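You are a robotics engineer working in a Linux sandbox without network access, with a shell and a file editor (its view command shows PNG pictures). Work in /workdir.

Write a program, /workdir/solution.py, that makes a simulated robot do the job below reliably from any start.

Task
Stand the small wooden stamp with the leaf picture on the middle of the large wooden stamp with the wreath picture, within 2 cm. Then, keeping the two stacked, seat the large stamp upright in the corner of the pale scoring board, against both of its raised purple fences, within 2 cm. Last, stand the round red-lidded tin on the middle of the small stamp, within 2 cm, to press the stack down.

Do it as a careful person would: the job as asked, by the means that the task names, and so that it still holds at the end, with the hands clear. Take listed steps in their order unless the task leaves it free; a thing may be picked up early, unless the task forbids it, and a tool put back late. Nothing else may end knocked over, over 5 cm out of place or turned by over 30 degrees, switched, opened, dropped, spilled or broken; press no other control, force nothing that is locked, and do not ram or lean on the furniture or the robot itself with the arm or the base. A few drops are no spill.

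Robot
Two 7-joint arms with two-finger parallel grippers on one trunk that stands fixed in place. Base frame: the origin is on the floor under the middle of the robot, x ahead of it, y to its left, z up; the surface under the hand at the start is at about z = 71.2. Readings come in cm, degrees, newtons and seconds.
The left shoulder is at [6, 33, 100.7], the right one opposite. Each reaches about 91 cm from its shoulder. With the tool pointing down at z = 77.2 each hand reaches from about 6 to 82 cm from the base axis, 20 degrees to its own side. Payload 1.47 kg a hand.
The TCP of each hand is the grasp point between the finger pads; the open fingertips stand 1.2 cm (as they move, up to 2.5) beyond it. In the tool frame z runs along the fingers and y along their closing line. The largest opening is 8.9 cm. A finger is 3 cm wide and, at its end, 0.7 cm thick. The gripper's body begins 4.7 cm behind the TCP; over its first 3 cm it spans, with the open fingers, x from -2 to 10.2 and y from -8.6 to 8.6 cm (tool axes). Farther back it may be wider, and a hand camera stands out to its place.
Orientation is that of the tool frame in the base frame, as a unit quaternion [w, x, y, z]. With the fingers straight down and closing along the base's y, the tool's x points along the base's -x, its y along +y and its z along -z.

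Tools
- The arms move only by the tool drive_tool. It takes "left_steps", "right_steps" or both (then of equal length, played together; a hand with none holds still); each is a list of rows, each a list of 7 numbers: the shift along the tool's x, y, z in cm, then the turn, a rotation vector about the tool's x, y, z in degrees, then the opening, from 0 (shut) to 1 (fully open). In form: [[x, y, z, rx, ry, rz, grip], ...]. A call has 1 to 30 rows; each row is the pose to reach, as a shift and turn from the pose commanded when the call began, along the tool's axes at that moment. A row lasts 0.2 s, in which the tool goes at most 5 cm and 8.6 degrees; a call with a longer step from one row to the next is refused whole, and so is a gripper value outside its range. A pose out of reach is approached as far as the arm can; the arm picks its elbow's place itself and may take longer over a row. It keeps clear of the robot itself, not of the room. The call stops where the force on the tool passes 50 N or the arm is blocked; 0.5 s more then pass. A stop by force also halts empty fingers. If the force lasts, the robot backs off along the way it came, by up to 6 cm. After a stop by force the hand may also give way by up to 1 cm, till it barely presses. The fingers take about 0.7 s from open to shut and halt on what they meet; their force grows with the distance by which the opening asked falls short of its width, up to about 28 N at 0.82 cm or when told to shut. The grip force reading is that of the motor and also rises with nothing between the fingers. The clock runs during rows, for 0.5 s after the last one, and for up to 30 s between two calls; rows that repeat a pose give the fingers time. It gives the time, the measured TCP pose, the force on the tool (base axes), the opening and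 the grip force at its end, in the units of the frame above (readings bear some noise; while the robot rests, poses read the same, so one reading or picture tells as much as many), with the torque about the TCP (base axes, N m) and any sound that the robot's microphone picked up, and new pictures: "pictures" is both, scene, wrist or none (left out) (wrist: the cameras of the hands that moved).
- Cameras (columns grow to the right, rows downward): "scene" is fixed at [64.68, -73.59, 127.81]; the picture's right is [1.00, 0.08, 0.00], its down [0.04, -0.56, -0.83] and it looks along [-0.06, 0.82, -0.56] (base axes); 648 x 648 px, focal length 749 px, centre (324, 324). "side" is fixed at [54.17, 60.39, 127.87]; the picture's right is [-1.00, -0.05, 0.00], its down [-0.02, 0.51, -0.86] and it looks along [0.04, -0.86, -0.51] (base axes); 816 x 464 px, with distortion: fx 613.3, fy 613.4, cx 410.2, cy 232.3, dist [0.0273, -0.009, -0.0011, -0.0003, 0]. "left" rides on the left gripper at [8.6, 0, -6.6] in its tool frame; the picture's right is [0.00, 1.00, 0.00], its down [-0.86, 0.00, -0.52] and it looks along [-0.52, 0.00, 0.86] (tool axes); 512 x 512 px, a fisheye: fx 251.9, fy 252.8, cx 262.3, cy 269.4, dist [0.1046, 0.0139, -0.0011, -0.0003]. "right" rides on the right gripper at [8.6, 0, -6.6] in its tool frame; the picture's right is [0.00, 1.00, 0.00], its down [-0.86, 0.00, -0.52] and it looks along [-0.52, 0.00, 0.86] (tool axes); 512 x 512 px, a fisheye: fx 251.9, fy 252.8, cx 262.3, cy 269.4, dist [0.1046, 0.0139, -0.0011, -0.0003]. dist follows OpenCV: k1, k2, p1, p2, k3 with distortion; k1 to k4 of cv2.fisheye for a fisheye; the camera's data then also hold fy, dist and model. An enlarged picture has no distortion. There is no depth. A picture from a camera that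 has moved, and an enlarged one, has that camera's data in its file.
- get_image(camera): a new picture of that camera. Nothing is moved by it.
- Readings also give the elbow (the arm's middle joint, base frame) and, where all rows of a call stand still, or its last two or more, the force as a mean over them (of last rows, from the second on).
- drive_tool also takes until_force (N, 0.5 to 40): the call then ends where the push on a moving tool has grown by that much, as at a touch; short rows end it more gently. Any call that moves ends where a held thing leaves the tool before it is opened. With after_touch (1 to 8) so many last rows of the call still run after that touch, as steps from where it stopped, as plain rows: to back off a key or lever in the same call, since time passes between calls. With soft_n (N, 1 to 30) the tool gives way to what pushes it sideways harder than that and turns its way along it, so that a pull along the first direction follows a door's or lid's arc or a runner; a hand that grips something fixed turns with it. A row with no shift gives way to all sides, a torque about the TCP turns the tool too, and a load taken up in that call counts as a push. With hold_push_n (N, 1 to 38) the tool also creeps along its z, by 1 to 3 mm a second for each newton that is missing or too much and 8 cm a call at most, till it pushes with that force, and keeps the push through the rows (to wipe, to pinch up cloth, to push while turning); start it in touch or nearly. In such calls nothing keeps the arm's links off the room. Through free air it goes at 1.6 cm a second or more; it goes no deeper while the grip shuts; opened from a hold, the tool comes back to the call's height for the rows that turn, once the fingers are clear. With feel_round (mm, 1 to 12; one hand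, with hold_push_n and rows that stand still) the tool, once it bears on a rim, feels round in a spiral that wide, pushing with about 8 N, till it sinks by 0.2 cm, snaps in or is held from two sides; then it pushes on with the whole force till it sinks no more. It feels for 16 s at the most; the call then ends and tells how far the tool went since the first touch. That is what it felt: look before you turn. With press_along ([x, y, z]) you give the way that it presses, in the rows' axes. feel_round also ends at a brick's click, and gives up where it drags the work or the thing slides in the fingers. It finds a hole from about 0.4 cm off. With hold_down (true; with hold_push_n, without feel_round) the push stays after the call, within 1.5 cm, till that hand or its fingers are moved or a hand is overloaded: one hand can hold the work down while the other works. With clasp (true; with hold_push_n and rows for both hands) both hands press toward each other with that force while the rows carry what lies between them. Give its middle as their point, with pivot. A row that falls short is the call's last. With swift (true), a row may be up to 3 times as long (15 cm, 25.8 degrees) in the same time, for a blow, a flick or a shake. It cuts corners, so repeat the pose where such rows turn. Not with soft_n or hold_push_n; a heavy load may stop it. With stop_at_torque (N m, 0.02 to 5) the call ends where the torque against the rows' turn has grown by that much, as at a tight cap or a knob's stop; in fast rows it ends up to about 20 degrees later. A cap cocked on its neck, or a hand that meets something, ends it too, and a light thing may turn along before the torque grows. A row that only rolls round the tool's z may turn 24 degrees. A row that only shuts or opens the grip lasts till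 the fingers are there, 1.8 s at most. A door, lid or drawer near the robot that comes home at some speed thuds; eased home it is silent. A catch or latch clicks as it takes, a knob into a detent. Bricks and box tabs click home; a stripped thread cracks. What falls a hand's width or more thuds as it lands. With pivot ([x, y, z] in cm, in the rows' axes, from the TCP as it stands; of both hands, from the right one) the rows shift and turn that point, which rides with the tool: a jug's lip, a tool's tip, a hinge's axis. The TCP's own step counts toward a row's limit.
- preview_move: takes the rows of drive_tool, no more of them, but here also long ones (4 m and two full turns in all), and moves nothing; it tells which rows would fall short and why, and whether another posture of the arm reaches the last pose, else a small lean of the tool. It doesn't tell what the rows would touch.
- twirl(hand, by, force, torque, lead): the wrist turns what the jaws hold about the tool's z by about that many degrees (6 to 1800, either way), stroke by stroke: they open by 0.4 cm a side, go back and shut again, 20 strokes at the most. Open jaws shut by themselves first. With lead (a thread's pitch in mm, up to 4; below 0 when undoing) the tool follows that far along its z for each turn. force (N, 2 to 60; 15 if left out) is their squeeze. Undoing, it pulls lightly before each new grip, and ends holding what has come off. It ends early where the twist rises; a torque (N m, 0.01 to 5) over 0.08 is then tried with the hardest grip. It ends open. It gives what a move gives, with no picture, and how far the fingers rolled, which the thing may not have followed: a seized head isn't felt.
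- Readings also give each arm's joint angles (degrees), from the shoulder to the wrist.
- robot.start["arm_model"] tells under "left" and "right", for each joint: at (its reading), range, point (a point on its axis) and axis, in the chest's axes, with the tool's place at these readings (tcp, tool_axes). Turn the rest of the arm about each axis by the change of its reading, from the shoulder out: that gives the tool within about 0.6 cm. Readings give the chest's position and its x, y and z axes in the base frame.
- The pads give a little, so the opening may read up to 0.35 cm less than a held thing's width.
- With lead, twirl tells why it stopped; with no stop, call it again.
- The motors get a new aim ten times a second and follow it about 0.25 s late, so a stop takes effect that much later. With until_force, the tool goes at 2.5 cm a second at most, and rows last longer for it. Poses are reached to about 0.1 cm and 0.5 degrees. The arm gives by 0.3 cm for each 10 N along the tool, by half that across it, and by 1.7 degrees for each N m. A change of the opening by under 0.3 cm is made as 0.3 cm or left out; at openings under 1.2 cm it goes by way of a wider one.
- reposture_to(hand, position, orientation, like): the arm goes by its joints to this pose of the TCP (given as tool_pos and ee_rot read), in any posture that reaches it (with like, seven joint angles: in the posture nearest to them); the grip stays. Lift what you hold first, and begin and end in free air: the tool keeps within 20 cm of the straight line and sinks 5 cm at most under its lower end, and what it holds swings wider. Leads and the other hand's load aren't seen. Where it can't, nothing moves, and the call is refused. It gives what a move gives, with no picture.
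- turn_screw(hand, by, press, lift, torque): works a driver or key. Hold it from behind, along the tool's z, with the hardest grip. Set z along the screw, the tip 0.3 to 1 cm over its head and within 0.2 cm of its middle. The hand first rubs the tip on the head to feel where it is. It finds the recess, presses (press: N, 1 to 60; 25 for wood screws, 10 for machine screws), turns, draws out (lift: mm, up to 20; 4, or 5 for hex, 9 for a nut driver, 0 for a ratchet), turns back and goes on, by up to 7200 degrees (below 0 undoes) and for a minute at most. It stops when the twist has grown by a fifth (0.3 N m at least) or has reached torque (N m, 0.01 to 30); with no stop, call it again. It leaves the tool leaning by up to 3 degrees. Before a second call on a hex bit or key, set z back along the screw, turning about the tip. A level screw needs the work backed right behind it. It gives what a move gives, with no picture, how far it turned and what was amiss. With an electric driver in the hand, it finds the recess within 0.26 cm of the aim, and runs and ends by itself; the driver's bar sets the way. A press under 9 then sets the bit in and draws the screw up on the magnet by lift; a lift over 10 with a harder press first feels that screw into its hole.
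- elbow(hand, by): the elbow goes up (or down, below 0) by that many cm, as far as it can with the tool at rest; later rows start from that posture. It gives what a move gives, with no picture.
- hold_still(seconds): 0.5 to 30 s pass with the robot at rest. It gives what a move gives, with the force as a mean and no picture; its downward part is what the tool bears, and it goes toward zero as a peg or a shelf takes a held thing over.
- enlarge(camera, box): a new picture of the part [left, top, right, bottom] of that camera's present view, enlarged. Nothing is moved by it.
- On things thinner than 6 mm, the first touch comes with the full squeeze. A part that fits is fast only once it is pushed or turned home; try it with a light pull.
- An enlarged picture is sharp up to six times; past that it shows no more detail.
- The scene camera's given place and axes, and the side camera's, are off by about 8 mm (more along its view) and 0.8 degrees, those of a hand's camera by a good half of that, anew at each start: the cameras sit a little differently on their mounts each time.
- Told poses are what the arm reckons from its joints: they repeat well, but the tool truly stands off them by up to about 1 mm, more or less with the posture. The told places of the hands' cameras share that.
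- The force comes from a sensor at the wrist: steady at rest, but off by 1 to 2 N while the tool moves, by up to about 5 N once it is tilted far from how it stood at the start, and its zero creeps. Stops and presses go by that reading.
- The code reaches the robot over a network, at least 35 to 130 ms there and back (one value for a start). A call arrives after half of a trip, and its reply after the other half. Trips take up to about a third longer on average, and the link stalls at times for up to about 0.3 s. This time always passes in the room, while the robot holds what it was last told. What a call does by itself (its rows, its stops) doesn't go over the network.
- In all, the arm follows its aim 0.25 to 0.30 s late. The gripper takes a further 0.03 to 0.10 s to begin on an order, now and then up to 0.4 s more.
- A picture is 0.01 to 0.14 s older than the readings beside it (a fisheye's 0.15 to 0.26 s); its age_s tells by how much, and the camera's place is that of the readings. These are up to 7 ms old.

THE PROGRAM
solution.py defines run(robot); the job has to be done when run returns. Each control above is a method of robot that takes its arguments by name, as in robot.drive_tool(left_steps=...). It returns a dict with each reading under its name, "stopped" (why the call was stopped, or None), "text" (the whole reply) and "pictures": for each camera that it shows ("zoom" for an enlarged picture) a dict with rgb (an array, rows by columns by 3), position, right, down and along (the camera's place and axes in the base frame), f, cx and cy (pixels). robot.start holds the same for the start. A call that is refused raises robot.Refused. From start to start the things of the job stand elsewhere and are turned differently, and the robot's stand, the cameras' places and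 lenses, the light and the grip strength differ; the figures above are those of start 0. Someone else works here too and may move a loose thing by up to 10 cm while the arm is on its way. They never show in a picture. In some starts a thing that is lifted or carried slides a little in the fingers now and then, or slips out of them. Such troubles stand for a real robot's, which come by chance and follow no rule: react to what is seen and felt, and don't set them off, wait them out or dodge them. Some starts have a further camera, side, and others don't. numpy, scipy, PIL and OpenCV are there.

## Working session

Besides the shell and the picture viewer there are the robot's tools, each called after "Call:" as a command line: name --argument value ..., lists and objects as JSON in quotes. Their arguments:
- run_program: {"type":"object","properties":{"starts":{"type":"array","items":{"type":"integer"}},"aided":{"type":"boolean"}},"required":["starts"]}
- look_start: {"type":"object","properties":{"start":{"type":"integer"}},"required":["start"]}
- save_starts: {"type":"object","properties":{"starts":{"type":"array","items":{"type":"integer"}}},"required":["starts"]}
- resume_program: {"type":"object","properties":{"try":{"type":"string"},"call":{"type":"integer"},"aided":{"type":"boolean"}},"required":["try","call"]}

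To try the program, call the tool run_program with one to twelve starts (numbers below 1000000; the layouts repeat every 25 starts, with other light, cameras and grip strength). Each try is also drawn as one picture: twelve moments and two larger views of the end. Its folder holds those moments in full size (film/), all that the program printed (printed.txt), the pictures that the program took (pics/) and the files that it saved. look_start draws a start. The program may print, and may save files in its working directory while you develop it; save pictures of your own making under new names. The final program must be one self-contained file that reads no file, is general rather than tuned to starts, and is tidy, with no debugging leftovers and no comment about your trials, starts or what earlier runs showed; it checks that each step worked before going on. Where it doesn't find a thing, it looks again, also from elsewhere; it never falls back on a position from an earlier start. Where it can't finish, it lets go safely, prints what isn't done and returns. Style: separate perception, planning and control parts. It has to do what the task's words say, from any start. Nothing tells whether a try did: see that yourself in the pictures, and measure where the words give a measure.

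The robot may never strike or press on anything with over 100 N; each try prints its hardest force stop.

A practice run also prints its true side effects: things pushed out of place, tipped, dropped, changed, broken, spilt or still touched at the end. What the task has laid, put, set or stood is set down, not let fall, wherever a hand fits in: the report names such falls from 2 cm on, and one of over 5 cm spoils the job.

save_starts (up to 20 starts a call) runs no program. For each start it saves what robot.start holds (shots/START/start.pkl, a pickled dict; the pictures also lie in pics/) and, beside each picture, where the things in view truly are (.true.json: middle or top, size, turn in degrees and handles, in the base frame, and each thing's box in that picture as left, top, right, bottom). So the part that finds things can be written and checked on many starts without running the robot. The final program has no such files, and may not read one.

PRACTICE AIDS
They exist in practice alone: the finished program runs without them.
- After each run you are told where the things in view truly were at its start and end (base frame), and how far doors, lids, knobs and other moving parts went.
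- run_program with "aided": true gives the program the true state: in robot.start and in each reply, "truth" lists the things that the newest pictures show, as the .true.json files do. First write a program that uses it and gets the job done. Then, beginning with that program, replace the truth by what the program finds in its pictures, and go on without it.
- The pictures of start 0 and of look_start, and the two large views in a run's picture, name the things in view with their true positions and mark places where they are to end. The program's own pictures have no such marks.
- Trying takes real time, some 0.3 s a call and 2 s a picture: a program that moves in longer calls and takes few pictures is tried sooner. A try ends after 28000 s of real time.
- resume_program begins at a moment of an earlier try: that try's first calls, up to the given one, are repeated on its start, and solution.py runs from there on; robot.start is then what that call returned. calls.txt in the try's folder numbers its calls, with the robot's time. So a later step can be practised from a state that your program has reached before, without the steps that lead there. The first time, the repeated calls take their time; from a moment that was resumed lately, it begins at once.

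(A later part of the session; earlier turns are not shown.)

```bash
cd /workdir; for s in 2 6; do echo "=== $s"; awk '/PLAN tin/{f=1} f' runs/007_start$s/trace.txt | head -32 | cut -c1-215; done
```

```text
=== 2
   PLAN tin right tilt 40 heading 6
48 pick_up>travel>move t=101.4 r p=[60.41, -27.71, 81.29] o=8.89 g=0.1 F=[0.2, 0.4, -0.1] q=[45, 26, -34, 123, 132, 7, -117] el=[20, -23, 125] 
   look 49 pick_up>confirm>look: scor [79.1, -4.9, 71.8] e=[0.0, -0.1, -0.0] y=0 | tin [60.7, -27.7, 73.0] e=[-0.0, -0.0, 0.0] y=0
50 pick_up>move t=103.5 r p=[60.53, -27.77, 81.27] o=8.01 g=0.1 F=[0.1, 0.2, -0.1] q=[44, 26, -32, 123, 131, 7, -116] el=[20, -24, 125] 
51 pick_up>feel t=107.0 r p=[60.37, -27.81, 74.41] o=8.01 g=0.0 F=[0.2, 0.2, -0.4] q=[48, 38, -37, 121, 142, 16, -121] el=[23, -19, 121] 
   look 52 pick_up>confirm>look: scor [76.6, -8.6, 71.8] e=[-2.5, -3.8, 0.0] y=0 BAD | tin [60.6, -27.7, 73.0] e=[-0.1, -0.0, 0.0] y=0
53 pick_up>set_opening t=109.6 r p=[60.38, -27.79, 74.43] o=6.16 g=27.2 F=[0.3, 0.1, 0.0] q=[48, 39, -38, 121, 144, 16, -122] el=[23, -19, 121] 
54 bring_over_goal>travel>carry>move t=115.8 r p=[74.74, -2.55, 77.48] o=6.01 g=21.7 F=[0.0, -0.5, 2.8] q=[42, 57, -18, 82, 68, 7, -52] el=[27, -16, 113] 
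   look 55 bring_over_goal>check_load>look: scor [79.0, -5.0, 71.8] e=[-0.1, -0.2, -0.0] y=-0 | leaf [82.4, 0.7, 76.0] e=[-0.0, -0.1, -0.1] y=0 | tin? [74.9, -2.4, 76.1] e=[0.5, 0.3, 1.8] y=0 BAD
56 bring_over_goal>travel>carry>move t=119.7 r p=[82.19, 0.52, 81.88] o=6.01 g=21.6 F=[0.2, 0.3, -0.4] q=[41, 70, -32, 55, 53, 24, -26] el=[30, -16, 106] 
   look 57 bring_over_goal>check_load>look: scor [79.1, -4.9, 71.8] e=[-0.0, -0.1, -0.0] y=-0 | tin? [82.4, 0.7, 80.5] e=[0.6, 0.3, 1.8] y=0 BAD
58 set_down>carry>move t=121.8 r p=[82.11, 0.64, 81.88] o=6.01 g=21.5 F=[0.2, 0.1, -0.4] q=[41, 70, -32, 55, 53, 24, -26] el=[30, -16, 106] 
59 set_down>feel t=126.4 r p=[82.17, 0.63, 79.97] o=6.01 g=21.6 F=[0.4, 0.2, 0.5] q=[40, 72, -31, 54, 53, 23, -26] el=[30, -16, 105] stopped in row 20 (right hand): the force on the tool changed by as much as was as
60 let_go>set_opening t=127.8 r p=[82.17, 0.63, 79.97] o=8.01 g=0.2 F=[0.1, 0.2, -0.1] q=[40, 72, -31, 54, 53, 23, -26] el=[30, -16, 105] 
61 let_go>move t=129.8 r p=[82.21, 0.65, 85.93] o=8.01 g=0.2 F=[0.4, 0.2, -0.1] q=[41, 66, -33, 56, 50, 28, -24] el=[29, -16, 108] 
62 review>travel>move t=131.2 r p=[78.51, -0.95, 90.47] o=8.89 g=0.0 F=[0.3, 0.4, -0.3] q=[45, 57, -38, 62, 43, 42, -19] el=[27, -16, 113] 
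   look 63 review>look: scor [79.2, -4.8, 71.8] e=[0.1, -0.0, 0.0] y=0 | tin [81.6, 0.3, 76.6] e=[-0.1, -0.1, -0.0] y=0
   PLAN tin right tilt 40 heading 24
64 pick_up>travel>move t=133.7 r p=[81.34, 0.23, 84.84] o=8.89 g=0.1 F=[0.3, 0.2, -0.2] q=[42, 64, -30, 61, 49, 24, -26] el=[29, -16, 109] 
   look 65 pick_up>confirm>look: scor [79.0, -5.0, 71.8] e=[-0.1, -0.2, -0.0] y=-0 | tin [81.5, 0.3, 76.6] e=[-0.2, -0.1, -0.0] y=0
66 pick_up>move t=135.7 r p=[81.35, 0.23, 84.89] o=8.01 g=0.1 F=[0.3, 0.3, -0.1] q=[42, 64, -30, 61, 49, 24, -26] el=[29, -16, 109] 
67 pick_up>feel t=139.3 r p=[81.36, 0.13, 78.01] o=8.01 g=0.0 F=[0.3, 0.2, 0.1] q=[40, 72, -28, 57, 54, 19, -30] el=[30, -16, 106] 
   look 68 pick_up>confirm>look: scor [79.0, -5.0, 71.8] e=[-0.1, -0.2, -0.0] y=0 | tin [81.6, 0.3, 76.6] e=[-0.1, -0.1, -0.0] y=0
69 pick_up>set_opening t=142.2 r p=[81.37, 0.12, 78.05] o=6.01 g=22.3 F=[0.3, 0.3, 0.1] q=[40, 72, -28, 57, 55, 19, -30] el=[30, -16, 106] 
70 bring_over_goal>travel>carry>move t=145.2 r p=[74.79, -2.55, 79.66] o=6.01 g=21.8 F=[0.1, 0.1, -0.6] q=[44, 54, -20, 84, 64, 9, -48] el=[27, -16, 114] 
   look 71 bring_over_goal>check_load>look: scor [79.0, -4.9, 71.8] e=[-0.1, -0.1, -0.0] y=0 | wrea [82.4, 0.8, 73.6] e=[-0.1, -0.1, -0.1] y=0 | tin [75.0, -2.5, 77.7] e=[-0.1, -0.1, -0.1] y=0 tilt3
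72 recover>travel>carry>move t=148.9 r p=[64.84, -2.07, 76.61] o=6.01 g=21.6 F=[0.0, 0.1, -0.6] q=[9, 50, 34, 102, 67, -24, -78] el=[30, -26, 116] 
73 recover>set_down>carry>move t=149.9 r p=[64.88, -2.09, 76.62] o=6.01 g=21.3 F=[0.0, 0.1, -0.6] q=[9, 50, 34, 101, 67, -24, -78] el=[30, -26, 116] 
74 recover>set_down>feel t=153.8 r p=[64.85, -2.08, 75.01] o=6.01 g=21.6 F=[0.2, 0.1, 0.6] q=[9, 52, 34, 101, 65, -25, -77] el=[31, -26, 115] stopped in row 17 (right hand): the force on the tool changed by as much 
75 recover>let_go>set_opening t=155.4 r p=[64.84, -2.08, 75.01] o=8.01 g=0.0 F=[0.3, 0.1, 0.2] q=[9, 52, 34, 101, 65, -25, -77] el=[31, -26, 115] 
76 recover>let_go>move t=157.4 r p=[64.79, -2.01, 81.02] o=8.01 g=0.0 F=[0.2, 0.1, 0.1] q=[15, 44, 28, 94, 100, -20, -106] el=[28, -25, 119] 
77 review>travel>move t=158.9 r p=[71.37, -1.58, 83.89] o=8.89 g=0.1 F=[0.2, 0.2, -0.2] q=[15, 74, 57, 33, 114, -53, -160] el=[33, -21, 106] 
=== 6
   PLAN tin right tilt 30 heading 6
48 pick_up>travel>move t=104.4 r p=[61.49, -26.94, 81.15] o=8.89 g=0.1 F=[0.3, 0.1, 0.1] q=[3, 21, 0, 134, -19, -4, 16] el=[21, -32, 126] 
   look 49 pick_up>confirm>look: tin [61.8, -27.0, 73.0] e=[0.0, 0.0, 0.0] y=0
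50 pick_up>move t=106.6 r p=[61.66, -27.05, 81.16] o=8.02 g=0.0 F=[0.2, -0.2, 0.1] q=[2, 21, 1, 133, -19, -4, 16] el=[21, -32, 126] 
51 pick_up>feel t=110.3 r p=[61.57, -26.93, 74.47] o=8.02 g=0.1 F=[0.1, 0.0, 0.3] q=[9, 32, -6, 131, -17, -14, 16] el=[26, -30, 123] 
   look 52 pick_up>confirm>look: tin [61.8, -27.0, 73.0] e=[0.0, -0.0, 0.0] y=0
53 pick_up>set_opening t=113.0 r p=[61.56, -26.93, 74.46] o=6.19 g=28.1 F=[0.2, 0.1, 0.4] q=[8, 32, -5, 131, -18, -13, 16] el=[26, -31, 123] 
54 bring_over_goal>travel>carry>move t=118.5 r p=[66.12, -2.77, 77.12] o=6.16 g=28.0 F=[-0.4, -0.6, -0.8] q=[22, 42, 3, 105, -17, 3, 14] el=[28, -24, 119] 
   look 55 bring_over_goal>check_load>look: scor [74.7, 7.3, 71.8] e=[0.0, -0.0, 0.0] y=0 | tin? [66.4, -2.8, 75.7] e=[0.1, -0.1, 1.7] y=0 BAD
56 recover>travel>carry>move t=121.4 r p=[64.75, -6.02, 76.22] o=6.16 g=27.1 F=[-0.1, -0.1, 1.9] q=[21, 39, 1, 112, -17, -1, 15] el=[27, -25, 120] 
57 recover>set_down>carry>move t=122.5 r p=[64.73, -6.03, 76.22] o=6.16 g=27.0 F=[0.3, 0.1, 2.0] q=[21, 39, 1, 112, -17, -1, 15] el=[27, -25, 120] 
58 recover>set_down>feel t=123.6 r p=[64.71, -6.04, 76.22] o=6.16 g=27.3 F=[0.3, 0.1, 1.1] q=[21, 39, 1, 112, -17, -1, 15] el=[27, -25, 120] stopped in row 2 (right hand): the force on the tool changed by as much as
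59 recover>feel t=124.8 r p=[64.7, -6.03, 76.22] o=6.16 g=27.5 F=[0.3, 0.2, 0.7] q=[21, 39, 1, 112, -17, -1, 15] el=[27, -25, 120] stopped in row 3 (right hand): the force on the tool changed by as much as was asked
60 recover>let_go>set_opening t=126.3 r p=[64.71, -6.03, 76.22] o=8.06 g=0.0 F=[0.0, 0.0, -0.1] q=[21, 39, 1, 112, -17, -1, 15] el=[27, -25, 120] 
61 recover>let_go>move t=128.4 r p=[64.68, -6.02, 82.27] o=8.06 g=0.0 F=[0.0, 0.1, -0.2] q=[18, 31, 6, 113, -16, 6, 13] el=[24, -27, 123] 
62 review>travel>move t=130.1 r p=[69.75, -0.84, 87.09] o=8.85 g=0.0 F=[0.2, -0.1, -0.2] q=[18, 37, 10, 94, -14, 20, 9] el=[26, -26, 121] 
   look 63 review>look: scor [74.7, 7.2, 71.8] e=[0.0, -0.1, 0.0] y=0 | leaf [80.3, 11.0, 76.0] e=[0.1, -0.1, -0.1] y=-1 | tin [64.8, -6.0, 73.0] e=[0.0, -0.1, 0.0] y=0
   PLAN leaf stamp left tilt 30 heading -25
64 use>move t=136.0 r p=[42.08, -42.16, 97.89] o=8.85 g=0.1 F=[0.4, 0.1, 0.0] q=[-15, -34, -8, 153, 26, 44, -66] el=[-6, -31, 128] 
65 use>survey>move t=139.3 l p=[51.3, 23.41, 94.02] o=8.89 g=0.0 F=[0.1, -0.4, 0.1] q=[136, -104, -52, 114, -89, 130, -175] el=[30, 50, 96] 
66 use>survey>move t=141.0 l p=[51.31, 23.42, 94.02] o=8.89 g=0.2 F=[0.2, -0.4, 0.2] q=[136, -104, -52, 114, -89, 130, -175] el=[30, 50, 96] 
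67 use>survey>move t=141.9 l p=[51.29, 23.42, 93.94] o=8.89 g=0.1 F=[0.1, -0.4, 0.3] q=[136, -105, -52, 114, -90, 130, -175] el=[30, 50, 96] 
68 use>survey>move t=142.8 l p=[51.29, 23.42, 93.95] o=8.89 g=0.1 F=[0.2, -0.4, 0.3] q=[136, -105, -52, 114, -90, 130, -175] el=[30, 50, 96] 
69 use>survey>move t=143.7 l p=[51.29, 23.42, 93.95] o=8.89 g=0.0 F=[0.1, -0.6, 0.3] q=[136, -105, -52, 114, -90, 130, -175] el=[30, 50, 96] 
70 use>survey>move t=144.6 l p=[51.29, 23.42, 93.95] o=8.89 g=0.0 F=[-0.1, -0.5, 0.3] q=[136, -105, -52, 114, -90, 130, -175] el=[30, 50, 96] 
71 use>survey>move t=145.5 l p=[51.29, 23.42, 93.95] o=8.89 g=0.0 F=[0.0, -0.5, 0.3] q=[136, -105, -52, 114, -90, 130, -175] el=[30, 50, 96] 
72 use>survey>move t=146.3 l p=[51.29, 23.42, 93.95] o=8.89 g=0.0 F=[-0.1, -0.3, 0.3] q=[136, -105, -52, 114, -90, 130, -175] el=[30, 50, 96] 
73 use>survey>move t=147.2 l p=[51.29, 23.42, 93.95] o=8.89 g=0.2 F=[0.2, -0.5, 0.2] q=[136, -105, -52, 114, -90, 130, -175] el=[30, 50, 96] 
74 use>survey>move t=148.2 l p=[51.29, 23.42, 93.95] o=8.89 g=0.0 F=[0.1, -0.5, 0.1] q=[136, -105, -52, 114, -90, 130, -175] el=[30, 50, 96] 
75 use>survey>move t=149.0 l p=[51.29, 23.42, 93.95] o=8.89 g=0.1 F=[0.1, -0.5, 0.4] q=[136, -105, -52, 114, -90, 130, -175] el=[30, 50, 96] 
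76 use>survey>move t=150.0 l p=[51.29, 23.42, 93.95] o=8.89 g=0.0 F=[-0.1, -0.5, 0.3] q=[136, -105, -52, 114, -90, 130, -175] el=[30, 50, 96] 
77 use>survey>move t=150.9 l p=[51.29, 23.42, 93.95] o=8.89 g=0.1 F=[-0.1, -0.5, 0.3] q=[136, -105, -52, 114, -90, 130, -175] el=[30, 50, 96] 
```

```bash
cd /workdir; cat > dev/calls.py <<'EOF'
import pickle,sys,cv2,numpy as np
W=int(sys.argv[1]); cols=int(sys.argv[2]); ims=[]
for spec in sys.argv[3:]:
    d,ns=spec.split(':'); log=pickle.load(open('/workdir/runs/'+d+'/log.pkl','rb'))
    for n in ns.split(','):
        tag,name,kw,r=log[int(n)-1]; im=list(r['pictures'].values())[0]['rgb']
        print(d,n,[(t['name'].split()[0] if 'tin' not in t['name'] else 'tin',t['centre'],t['yaw'],t['tilt']) for t in r.get('truth',[]) if 'stamp' in t['name'] or 'tin' in t['name']])
        im=cv2.resize(im,(W,W),interpolation=cv2.INTER_AREA); cv2.putText(im,d+' '+n,(5,18),0,0.6,(255,255,0),2); ims.append(im)
while len(ims)%cols: ims.append(np.zeros_like(ims[0]))
cv2.imwrite('/workdir/dev/m.png',np.vstack([np.hstack(ims[i:i+cols]) for i in range(0,len(ims),cols)])[...,::-1])
EOF
python dev/calls.py 400 4 007_start2:52,55,57,63 007_start6:52,55,63; for s in 7 8; do echo "=== $s"; grep -v survey runs/007_start$s/trace.txt | cut -c1-190 | sed 's/ q=.*el=[^]]*]//' | tail -n +2 | head -60; done
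```

```text
007_start2 52 [('leaf', [82.4, 0.8, 76.1], -90.0, 0), ('wreath', [82.5, 0.9, 73.7], -180.0, 0), ('tin', [60.7, -27.7, 73.0], -139.0, 0)]
007_start2 55 [('leaf', [82.4, 0.8, 76.1], -90.0, 0), ('wreath', [82.5, 0.9, 73.7], -180.0, 0), ('tin', [74.4, -2.7, 74.3], -110.0, 1)]
007_start2 57 [('leaf', [94.2, 2.1, 72.4], -169.0, 180), ('wreath', [82.5, 0.9, 73.7], -180.0, 0), ('tin', [81.8, 0.4, 78.7], -110.0, 1)]
007_start2 63 [('leaf', [94.2, 2.1, 72.4], -169.0, 180), ('wreath', [82.5, 0.8, 73.7], -180.0, 2), ('tin', [81.7, 0.4, 76.7], -110.0, 2)]
007_start6 52 [('leaf', [73.5, 0.9, 76.1], -180.0, 0), ('wreath', [73.4, 0.9, 73.7], -180.0, 0), ('tin', [61.8, -27.0, 73.0], -82.0, 0)]
007_start6 55 [('leaf', [80.2, 11.1, 76.1], 156.0, 0), ('wreath', [80.1, 11.1, 73.7], 156.0, 0), ('tin', [66.3, -2.7, 74.0], -58.0, 0)]
007_start6 63 [('leaf', [80.2, 11.1, 76.1], 156.0, 0), ('wreath', [80.1, 11.1, 73.7], 156.0, 0), ('tin', [64.8, -5.9, 73.0], -60.0, 0)]
=== 7
   PLAN tin right tilt 30 heading 7
12 pick_up>travel>move t=30.0 r p=[80.54, -24.51, 83.6] o=8.87 g=0.1 F=[0.0, 0.1, 0.1] 
   look 13 pick_up>confirm>look: scor [78.5, -10.0, 71.8] e=[0.1, 0.0, -0.0] y=0 | tin [81.3, -25.0, 73.0] e=[0.0, -0.0, 0.0] y=0
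14 recover>let_go>move t=33.7 r p=[80.57, -24.43, 89.57] o=8.87 g=0.0 F=[-0.1, -0.2, -0.2] 
   PLAN leaf stamp right tilt 30 heading 28
15 pick_up>travel>move t=37.2 r p=[68.36, 6.06, 80.77] o=8.87 g=0.1 F=[0.1, -0.2, 0.1] 
   look 16 pick_up>confirm>look: scor [78.3, -10.0, 71.8] e=[-0.1, 0.0, 0.0] y=-0 | leaf [68.8, 6.4, 72.4] e=[-0.0, 0.1, 0.0] y=-0
17 pick_up>move t=40.0 r p=[68.36, 6.06, 80.79] o=5.4 g=0.0 F=[0.0, -0.1, 0.1] 
18 pick_up>feel t=43.2 r p=[68.17, 6.16, 74.82] o=5.4 g=0.0 F=[-0.2, -0.2, 0.1] 
   look 19 pick_up>confirm>look: leaf [62.0, 3.2, 72.4] e=[-0.0, -0.0, 0.0] y=0
20 recover>let_go>move t=46.5 r p=[68.22, 6.15, 80.84] o=5.4 g=0.1 F=[0.0, -0.1, 0.0] 
   PLAN leaf stamp right tilt 30 heading 28
21 pick_up>travel>move t=48.1 r p=[61.54, 2.93, 80.87] o=8.87 g=0.0 F=[0.0, -0.4, 0.2] 
   look 22 pick_up>confirm>look: scor [78.7, -10.2, 71.8] e=[0.3, -0.2, 0.0] y=-0 | leaf [62.1, 3.2, 72.4] e=[0.1, -0.0, 0.0] y=0
23 pick_up>move t=50.6 r p=[61.62, 2.9, 80.76] o=5.4 g=0.1 F=[-0.1, -0.1, -0.1] 
24 pick_up>feel t=53.8 r p=[61.65, 2.99, 74.81] o=5.4 g=0.1 F=[-0.2, -0.2, 0.1] 
   look 25 pick_up>confirm>look: wrea [64.4, -7.4, 72.4] e=[-0.0, -0.0, 0.0] y=0 | leaf [62.0, 3.2, 72.4] e=[-0.0, -0.0, 0.0] y=-0
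26 pick_up>set_opening t=56.6 r p=[61.65, 2.97, 74.82] o=3.6 g=22.0 F=[-0.1, -0.4, 0.0] 
27 bring_over_goal>travel>carry>move t=60.5 r p=[55.91, -8.78, 76.38] o=3.6 g=22.6 F=[0.0, 0.0, -0.6] 
   look 28 bring_over_goal>check_load>look: wrea [64.4, -7.6, 72.4] e=[0.0, -0.2, 0.0] y=0 | leaf [56.3, -8.7, 73.8] e=[-0.0, -0.0, -0.1] y=0
29 bring_over_goal>travel>carry>move t=63.9 r p=[64.11, -7.59, 79.04] o=3.6 g=22.9 F=[-0.2, -0.2, -0.3] 
   look 30 bring_over_goal>check_load>look: scor [78.3, -10.1, 71.8] e=[-0.1, -0.1, -0.0] y=-0 | leaf [64.5, -7.5, 76.6] e=[-0.0, -0.0, -0.0] y=0
31 set_down>carry>move t=66.3 r p=[64.07, -7.68, 79.05] o=3.6 g=22.6 F=[-0.3, -0.2, -0.4] 
32 set_down>feel t=70.7 r p=[64.05, -7.63, 77.26] o=3.6 g=22.4 F=[-0.1, 0.0, 0.5] stopped in row 19 (right hand): the force on the tool cha
33 let_go>set_opening t=72.1 r p=[64.05, -7.63, 77.26] o=5.4 g=0.0 F=[-0.2, 0.0, -0.1] 
34 let_go>move t=74.1 r p=[64.01, -7.57, 83.22] o=5.4 g=0.0 F=[-0.1, -0.2, -0.3] 
35 review>travel>move t=75.5 r p=[60.6, -9.24, 86.04] o=8.87 g=0.1 F=[0.0, 0.0, -0.2] 
   look 36 review>look: scor [78.4, -10.1, 71.8] e=[-0.0, -0.1, -0.0] y=-0 | wrea [64.4, -7.6, 72.4] e=[-0.0, -0.2, 0.0] y=0 | leaf [64.5, -7.6, 74.8] e=[0.1, -0.1, 0.0] y=0 | tin [81.3, -25
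   PLAN wreath stamp right tilt 35 heading 8
37 pick_up>travel>move t=79.8 r p=[63.92, -7.66, 80.69] o=8.87 g=0.1 F=[0.0, -0.1, -0.3] 
   look 38 pick_up>confirm>look: scor [78.4, -10.2, 71.8] e=[0.0, -0.2, -0.0] y=-0 | leaf [64.5, -7.7, 74.8] e=[0.1, -0.2, 0.0] y=0
39 pick_up>move t=82.6 r p=[63.89, -7.64, 80.68] o=6.41 g=0.1 F=[-0.1, -0.1, -0.1] 
40 pick_up>feel t=85.8 r p=[63.91, -7.71, 74.69] o=6.41 g=0.1 F=[0.0, -0.1, 0.0] 
   look 41 pick_up>confirm>look: scor [78.3, -10.1, 71.8] e=[-0.1, -0.1, -0.0] y=-0 | leaf [64.4, -7.6, 74.8] e=[0.0, -0.1, 0.0] y=0
42 pick_up>set_opening t=88.8 r p=[63.9, -7.7, 74.71] o=4.61 g=22.3 F=[-0.1, 0.2, 0.3] 
43 bring_over_goal>travel>carry>move t=91.3 r p=[71.33, -5.15, 77.97] o=3.6 g=3.0 F=[-0.2, -0.1, -0.1] stopped in row 10 (right hand): the he
44 recover>let_go>set_opening t=92.7 r p=[71.33, -5.12, 77.97] o=6.35 g=0.1 F=[-0.3, -0.2, -0.2] 
45 recover>let_go>move t=94.8 r p=[71.31, -5.16, 83.99] o=6.35 g=0.1 F=[-0.1, -0.2, -0.2] 
46 review>travel>move t=96.2 r p=[68.07, -6.73, 89.3] o=8.87 g=0.1 F=[-0.3, -0.1, -0.1] 
   look 47 review>look: scor [78.5, -10.1, 71.8] e=[0.1, -0.1, 0.0] y=-0 | wrea [69.1, -6.3, 72.4] e=[-0.4, -0.1, -0.6] y=-0 tilt20 | tin [81.3, -25.0, 73.0] e=[0.0, -0.0, 0.0] y=0
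48 review>travel>move t=99.8 r p=[77.19, -25.48, 84.8] o=8.87 g=0.0 F=[-0.2, -0.3, -0.2] 
   look 49 review>look: scor [78.5, -10.2, 71.8] e=[0.1, -0.2, -0.0] y=-0 | tin [81.3, -25.1, 73.0] e=[-0.0, -0.1, 0.0] y=0
50 review>travel>move t=104.0 r p=[53.93, -28.0, 91.96] o=8.87 g=0.1 F=[-0.3, 0.0, -0.1] 
   look 51 review>look: scor [78.5, -9.9, 71.8] e=[0.1, 0.1, -0.0] y=-0 | tin [81.3, -25.1, 73.0] e=[-0.0, -0.1, 0.0] y=0
52 review>travel>move t=107.6 r p=[70.01, -17.99, 90.07] o=8.87 g=0.0 F=[-0.2, 0.0, -0.2] 
   look 53 review>look: scor [78.5, -9.9, 71.8] e=[0.1, 0.1, -0.0] y=-0 | tin [81.3, -25.1, 73.0] e=[-0.0, -0.1, 0.0] y=0
54 review>travel>move t=111.3 r p=[60.07, -5.98, 83.98] o=8.87 g=0.1 F=[-0.1, -0.1, -0.2] 
   look 55 review>look: scor [78.4, -10.0, 71.8] e=[0.0, 0.0, -0.0] y=0 | wrea [68.8, -6.2, 73.8] e=[-0.7, -0.0, 0.8] y=-0 tilt20 BAD
56 review>travel>move t=114.8 r p=[53.91, 8.02, 90.0] o=8.87 g=0.2 F=[-0.2, -0.1, 0.0] 
   look 57 review>look: scor [78.4, -10.1, 71.8] e=[-0.0, -0.1, -0.0] y=0
58 review>travel>move t=119.7 r p=[54.15, -28.02, 91.98] o=8.87 g=0.0 F=[0.0, 0.1, -0.2] 
   look 59 review>look: scor [78.4, -10.0, 71.8] e=[0.0, -0.0, -0.0] y=-0 | tin [81.3, -25.1, 73.0] e=[-0.0, -0.1, 0.0] y=0
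60 review>travel>move t=123.7 r p=[70.08, -18.02, 89.93] o=8.87 g=0.0 F=[-0.2, -0.2, -0.2] 
   look 61 review>look: scor [78.5, -10.0, 71.8] e=[0.1, -0.0, 0.0] y=-0 | tin [81.3, -25.1, 73.0] e=[-0.0, -0.1, 0.0] y=0
62 review>travel>move t=127.2 r p=[59.97, -5.96, 84.17] o=8.87 g=0.0 F=[0.1, 0.0, -0.1] 
   look 63 review>look: scor [78.5, -10.0, 71.8] e=[0.1, 0.0, -0.0] y=0 | wrea [68.8, -6.2, 73.9] e=[-0.7, -0.0, 0.9] y=-0 tilt20 BAD
64 review>travel>move t=131.0 r p=[53.99, 7.97, 90.01] o=8.87 g=0.0 F=[-0.1, 0.0, -0.2] 
   look 65 review>look: scor [78.4, -10.1, 71.8] e=[-0.0, -0.1, -0.0] y=0
=== 8
   PLAN leaf stamp right tilt 60 heading 24
12 pick_up>travel>move t=27.9 r p=[61.17, 3.97, 80.44] o=8.87 g=0.0 F=[2.0, -0.2, 1.0] 
   look 13 pick_up>confirm>look: scor [70.1, -10.0, 71.8] e=[0.1, 0.0, 0.0] y=0 | leaf [61.7, 4.3, 72.4] e=[-0.0, 0.1, 0.0] y=-0
14 pick_up>move t=29.8 r p=[61.02, 4.0, 80.4] o=5.41 g=0.0 F=[2.0, -0.3, 1.0] 
15 pick_up>feel t=33.0 r p=[60.97, 4.03, 74.48] o=5.41 g=0.0 F=[2.1, -0.7, 1.1] 
   look 16 pick_up>confirm>look: scor [70.1, -10.0, 71.8] e=[0.1, -0.0, 0.0] y=0 | leaf [61.7, 4.2, 72.4] e=[0.0, 0.0, 0.0] y=-0
17 pick_up>set_opening t=35.8 r p=[60.97, 4.03, 74.5] o=3.6 g=22.2 F=[2.1, -0.5, 1.3] 
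18 bring_over_goal>travel>carry>move t=37.8 r p=[57.96, -1.69, 77.76] o=2.69 g=0.1 F=[2.0, -0.5, 1.1] stopped in row 8 (right hand): the h
19 recover>let_go>set_opening t=39.2 r p=[57.94, -1.68, 77.73] o=5.41 g=0.2 F=[2.0, -0.4, 1.0] 
20 recover>let_go>move t=41.2 r p=[57.91, -1.7, 83.76] o=5.41 g=0.1 F=[2.1, -0.3, 1.0] 
21 review>travel>move t=43.0 r p=[55.14, -3.62, 86.85] o=8.87 g=0.1 F=[1.6, -0.1, 0.4] 
   look 22 review>look: scor [70.0, -9.8, 71.8] e=[-0.0, 0.2, -0.0] y=0 | wrea [58.6, -10.2, 72.4] e=[-0.0, 0.1, 0.0] y=-0
23 review>travel>move t=47.3 r p=[44.08, -22.82, 84.84] o=8.87 g=0.1 F=[1.4, -0.1, 0.7] 
   look 24 review>look: scor [70.2, -10.0, 71.8] e=[0.2, -0.0, -0.0] y=-0 | wrea [58.7, -10.3, 72.4] e=[0.1, 0.0, 0.0] y=-0 | tin [48.2, -21.8, 73.0] e=[0.1, -0.0, 0.0] y=0
25 review>travel>move t=50.6 r p=[53.97, -28.0, 92.03] o=8.87 g=0.0 F=[1.3, 0.3, 0.9] 
   look 26 review>look: scor [70.1, -10.0, 71.8] e=[0.1, -0.0, 0.0] y=-0 | wrea [58.7, -10.3, 72.4] e=[0.1, 0.0, 0.0] y=-0 | tin [48.2, -21.8, 73.0] e=[0.1, -0.0, 0.0] y=0
27 review>travel>move t=54.6 r p=[70.08, -17.98, 89.94] o=8.87 g=0.0 F=[1.1, 0.0, 1.1] 
   look 28 review>look: scor [70.1, -9.9, 71.8] e=[0.1, 0.1, 0.0] y=0
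29 review>travel>move t=58.1 r p=[59.95, -5.99, 84.07] o=8.87 g=0.0 F=[1.8, -0.1, 1.6] 
   look 30 review>look: scor [70.1, -9.9, 71.8] e=[0.1, 0.1, 0.0] y=0 | wrea [58.7, -10.3, 72.4] e=[0.1, 0.0, 0.0] y=-0
31 review>travel>move t=61.1 r p=[54.0, 7.95, 90.04] o=8.87 g=0.0 F=[1.2, -0.2, 0.6] 
   look 32 review>look: scor [70.1, -9.9, 71.8] e=[0.1, 0.1, -0.0] y=0 | wrea [58.7, -10.3, 72.4] e=[0.1, 0.0, 0.0] y=-0
33 review>travel>move t=65.9 r p=[53.87, -28.05, 91.89] o=8.87 g=0.1 F=[1.3, 0.0, 0.9] 
   look 34 review>look: scor [70.2, -9.9, 71.8] e=[0.2, 0.1, 0.0] y=0 | wrea [58.7, -10.3, 72.4] e=[0.1, 0.0, 0.0] y=-0 | tin [48.2, -21.8, 73.0] e=[0.1, -0.0, 0.0] y=0
35 review>travel>move t=69.9 r p=[70.03, -17.99, 89.93] o=8.87 g=0.1 F=[1.0, -0.4, 1.0] 
   look 36 review>look: scor [70.1, -10.0, 71.8] e=[0.1, 0.0, 0.0] y=0
37 review>travel>move t=73.6 r p=[60.06, -6.01, 84.04] o=8.87 g=0.1 F=[1.9, -0.2, 1.2] 
   look 38 review>look: scor [70.0, -9.8, 71.8] e=[0.0, 0.2, 0.0] y=0 | wrea [58.6, -10.2, 72.4] e=[-0.0, 0.1, 0.0] y=-0
39 review>travel>move t=77.1 r p=[54.08, 8.11, 90.0] o=8.87 g=0.2 F=[1.1, -0.6, 0.7] 
   look 40 review>look: scor [70.1, -10.0, 71.8] e=[0.1, 0.0, 0.0] y=-0 | wrea [58.6, -10.2, 72.4] e=[-0.0, 0.1, 0.0] y=-0
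```

```bash
cd /workdir; ls; ls dev runs; cat dev/build.sh; cat dev/p0_head.py
```

```text
dev
pics
runs
shots
solution.py
start0
dev:
a2.py
aided_v1.py
build.sh
calls.py
cam.py
clean.py
clut.py
crops.py
events.py
fit_shapes.py
fits.pkl
hook.py
logm.py
m.png
m2.png
mont.py
obs.pkl
p0_head.py
p1_perc.py
p2_plan.py
p3_ctrl.py
resid.py
sheet.py
sheet_right_0.png
sheet_scene_0.png
sheet_scene_12.png
summ.py
t1.py
t2.py
t3.py
table.py
tr.py

runs:
003_start0
004_start0
005_start1
005_start10
005_start11
005_start12
005_start2
005_start3
005_start4
005_start5
005_start6
005_start7
005_start8
005_start9
006_start1
006_start3
007_start10
007_start11
007_start12
007_start13
007_start14
007_start2
007_start4
007_start5
007_start6
007_start7
007_start8
007_start9
#!/bin/sh
cd /workdir/dev
cat p0_head.py p1_perc.py p2_plan.py p3_ctrl.py > clean.py
if [ "$1" = clean ]; then cp clean.py ../solution.py; else cat clean.py hook.py $2 > ../solution.py; fi
python -c "exec(open('/workdir/solution.py').read())" && wc -l clean.py
"""Stack two stamps, seat the stack in the scoring board's corner and weigh it down with the tin.

Lengths are in cm and angles in degrees; places are in the robot's base frame.
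"""

from contextlib import contextmanager
from dataclasses import dataclass, replace
from functools import lru_cache
from itertools import product

import cv2
import numpy as np
from scipy import ndimage
from scipy.optimize import least_squares
from scipy.spatial.transform import Rotation

UP = np.array([0.0, 0.0, 1.0])
DESK_Z = 71.2
WORK_AREA = ((39.0, 100.0), (-56.0, 40.0))

LEAF, WREATH, TIN, BOARD = "leaf stamp", "wreath stamp", "tin", "scoring board"

# Half sizes about each thing's middle. The board's x points to its long fence, its y to the short.
HALF = {
    BOARD: np.array([7.0, 9.5, 0.6]),
    WREATH: np.array([2.3, 2.3, 1.2]),
    LEAF: np.array([1.8, 1.8, 1.2]),
    TIN: np.array([3.1, 3.1, 1.85]),
}
STAMP_HEIGHT = 2.4
FENCE_HEIGHT = 0.5
FENCE_CORNER = np.array([5.6, 7.9])


class Setback(Exception):
    """A step went wrong in a way that a new look and a new try may mend."""


class Impasse(Exception):
    """The job can't be finished."""


# --------------------------------------------------------------------------------------------------
# Geometry
# --------------------------------------------------------------------------------------------------

def wrap(angle, period=360.0):
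    return (angle + period / 2) % period - period / 2


def turn_about(axis, angle):
    return Rotation.from_rotvec(np.radians(angle) * np.asarray(axis, float)).as_matrix()


def bearing(vector):
    return float(np.degrees(np.arctan2(vector[1], vector[0])))


def gap_xy(a, b):
    return float(np.hypot(a[0] - b[0], a[1] - b[1]))


def circle(radius, angles):
    return radius * np.column_stack([np.cos(np.radians(angles)), np.sin(np.radians(angles))])


def at_height(points, z):
    return np.insert(points, 2, z, axis=-1)


def lattice(*axes):
    return np.stack(np.meshgrid(*axes, indexing="ij"), axis=-1)


@dataclass(frozen=True, eq=False)
class Pose:
    """A frame: its origin, and its axes as the columns of a matrix."""

    pos: np.ndarray
    rot: np.ndarray

    @staticmethod
    def level(pos, yaw):
        return Pose(np.array(pos, float), turn_about(UP, yaw))

    @property
    def yaw(self):
        return bearing(self.rot[:, 0])

    def to_base(self, points):
        return points @ self.rot.T + self.pos

    def to_local(self, points):
        return (points - self.pos) @ self.rot

    def shifted(self, shift):
        return Pose(self.pos + shift, self.rot)

    def inverse(self):
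        return Pose(-self.pos @ self.rot, self.rot.T)

    def __matmul__(self, other):
        return Pose(self.to_base(other.pos), self.rot @ other.rot)

    def turn_to(self, other):
        """The rotation vector, in this frame's axes, that turns it into the other."""
        return np.degrees(Rotation.from_matrix(self.rot.T @ other.rot).as_rotvec())

    def toward(self, other, share):
        return Pose(self.pos + share * (other.pos - self.pos),
                    self.rot @ turn_about(self.turn_to(other), share))


def footprint(kind):
    if kind == TIN:
        return circle(HALF[TIN][0], np.arange(0, 360, 15))
    return np.array([(1, 1), (-1, 1), (-1, -1), (1, -1)]) * HALF[kind][:2]


def body(kind):
    """The corners of a thing, in its own frame."""
    return np.vstack([at_height(footprint(kind), z) for z in (-HALF[kind][2], HALF[kind][2])])


def fences():
    """The outline of the board's two fences."""
    (x, y, _), (inner_x, inner_y) = HALF[BOARD], FENCE_CORNER
    return np.array([(x, -y), (x, y), (-x, y), (-x, inner_y), (inner_x, inner_y), (inner_x, -y)])
```

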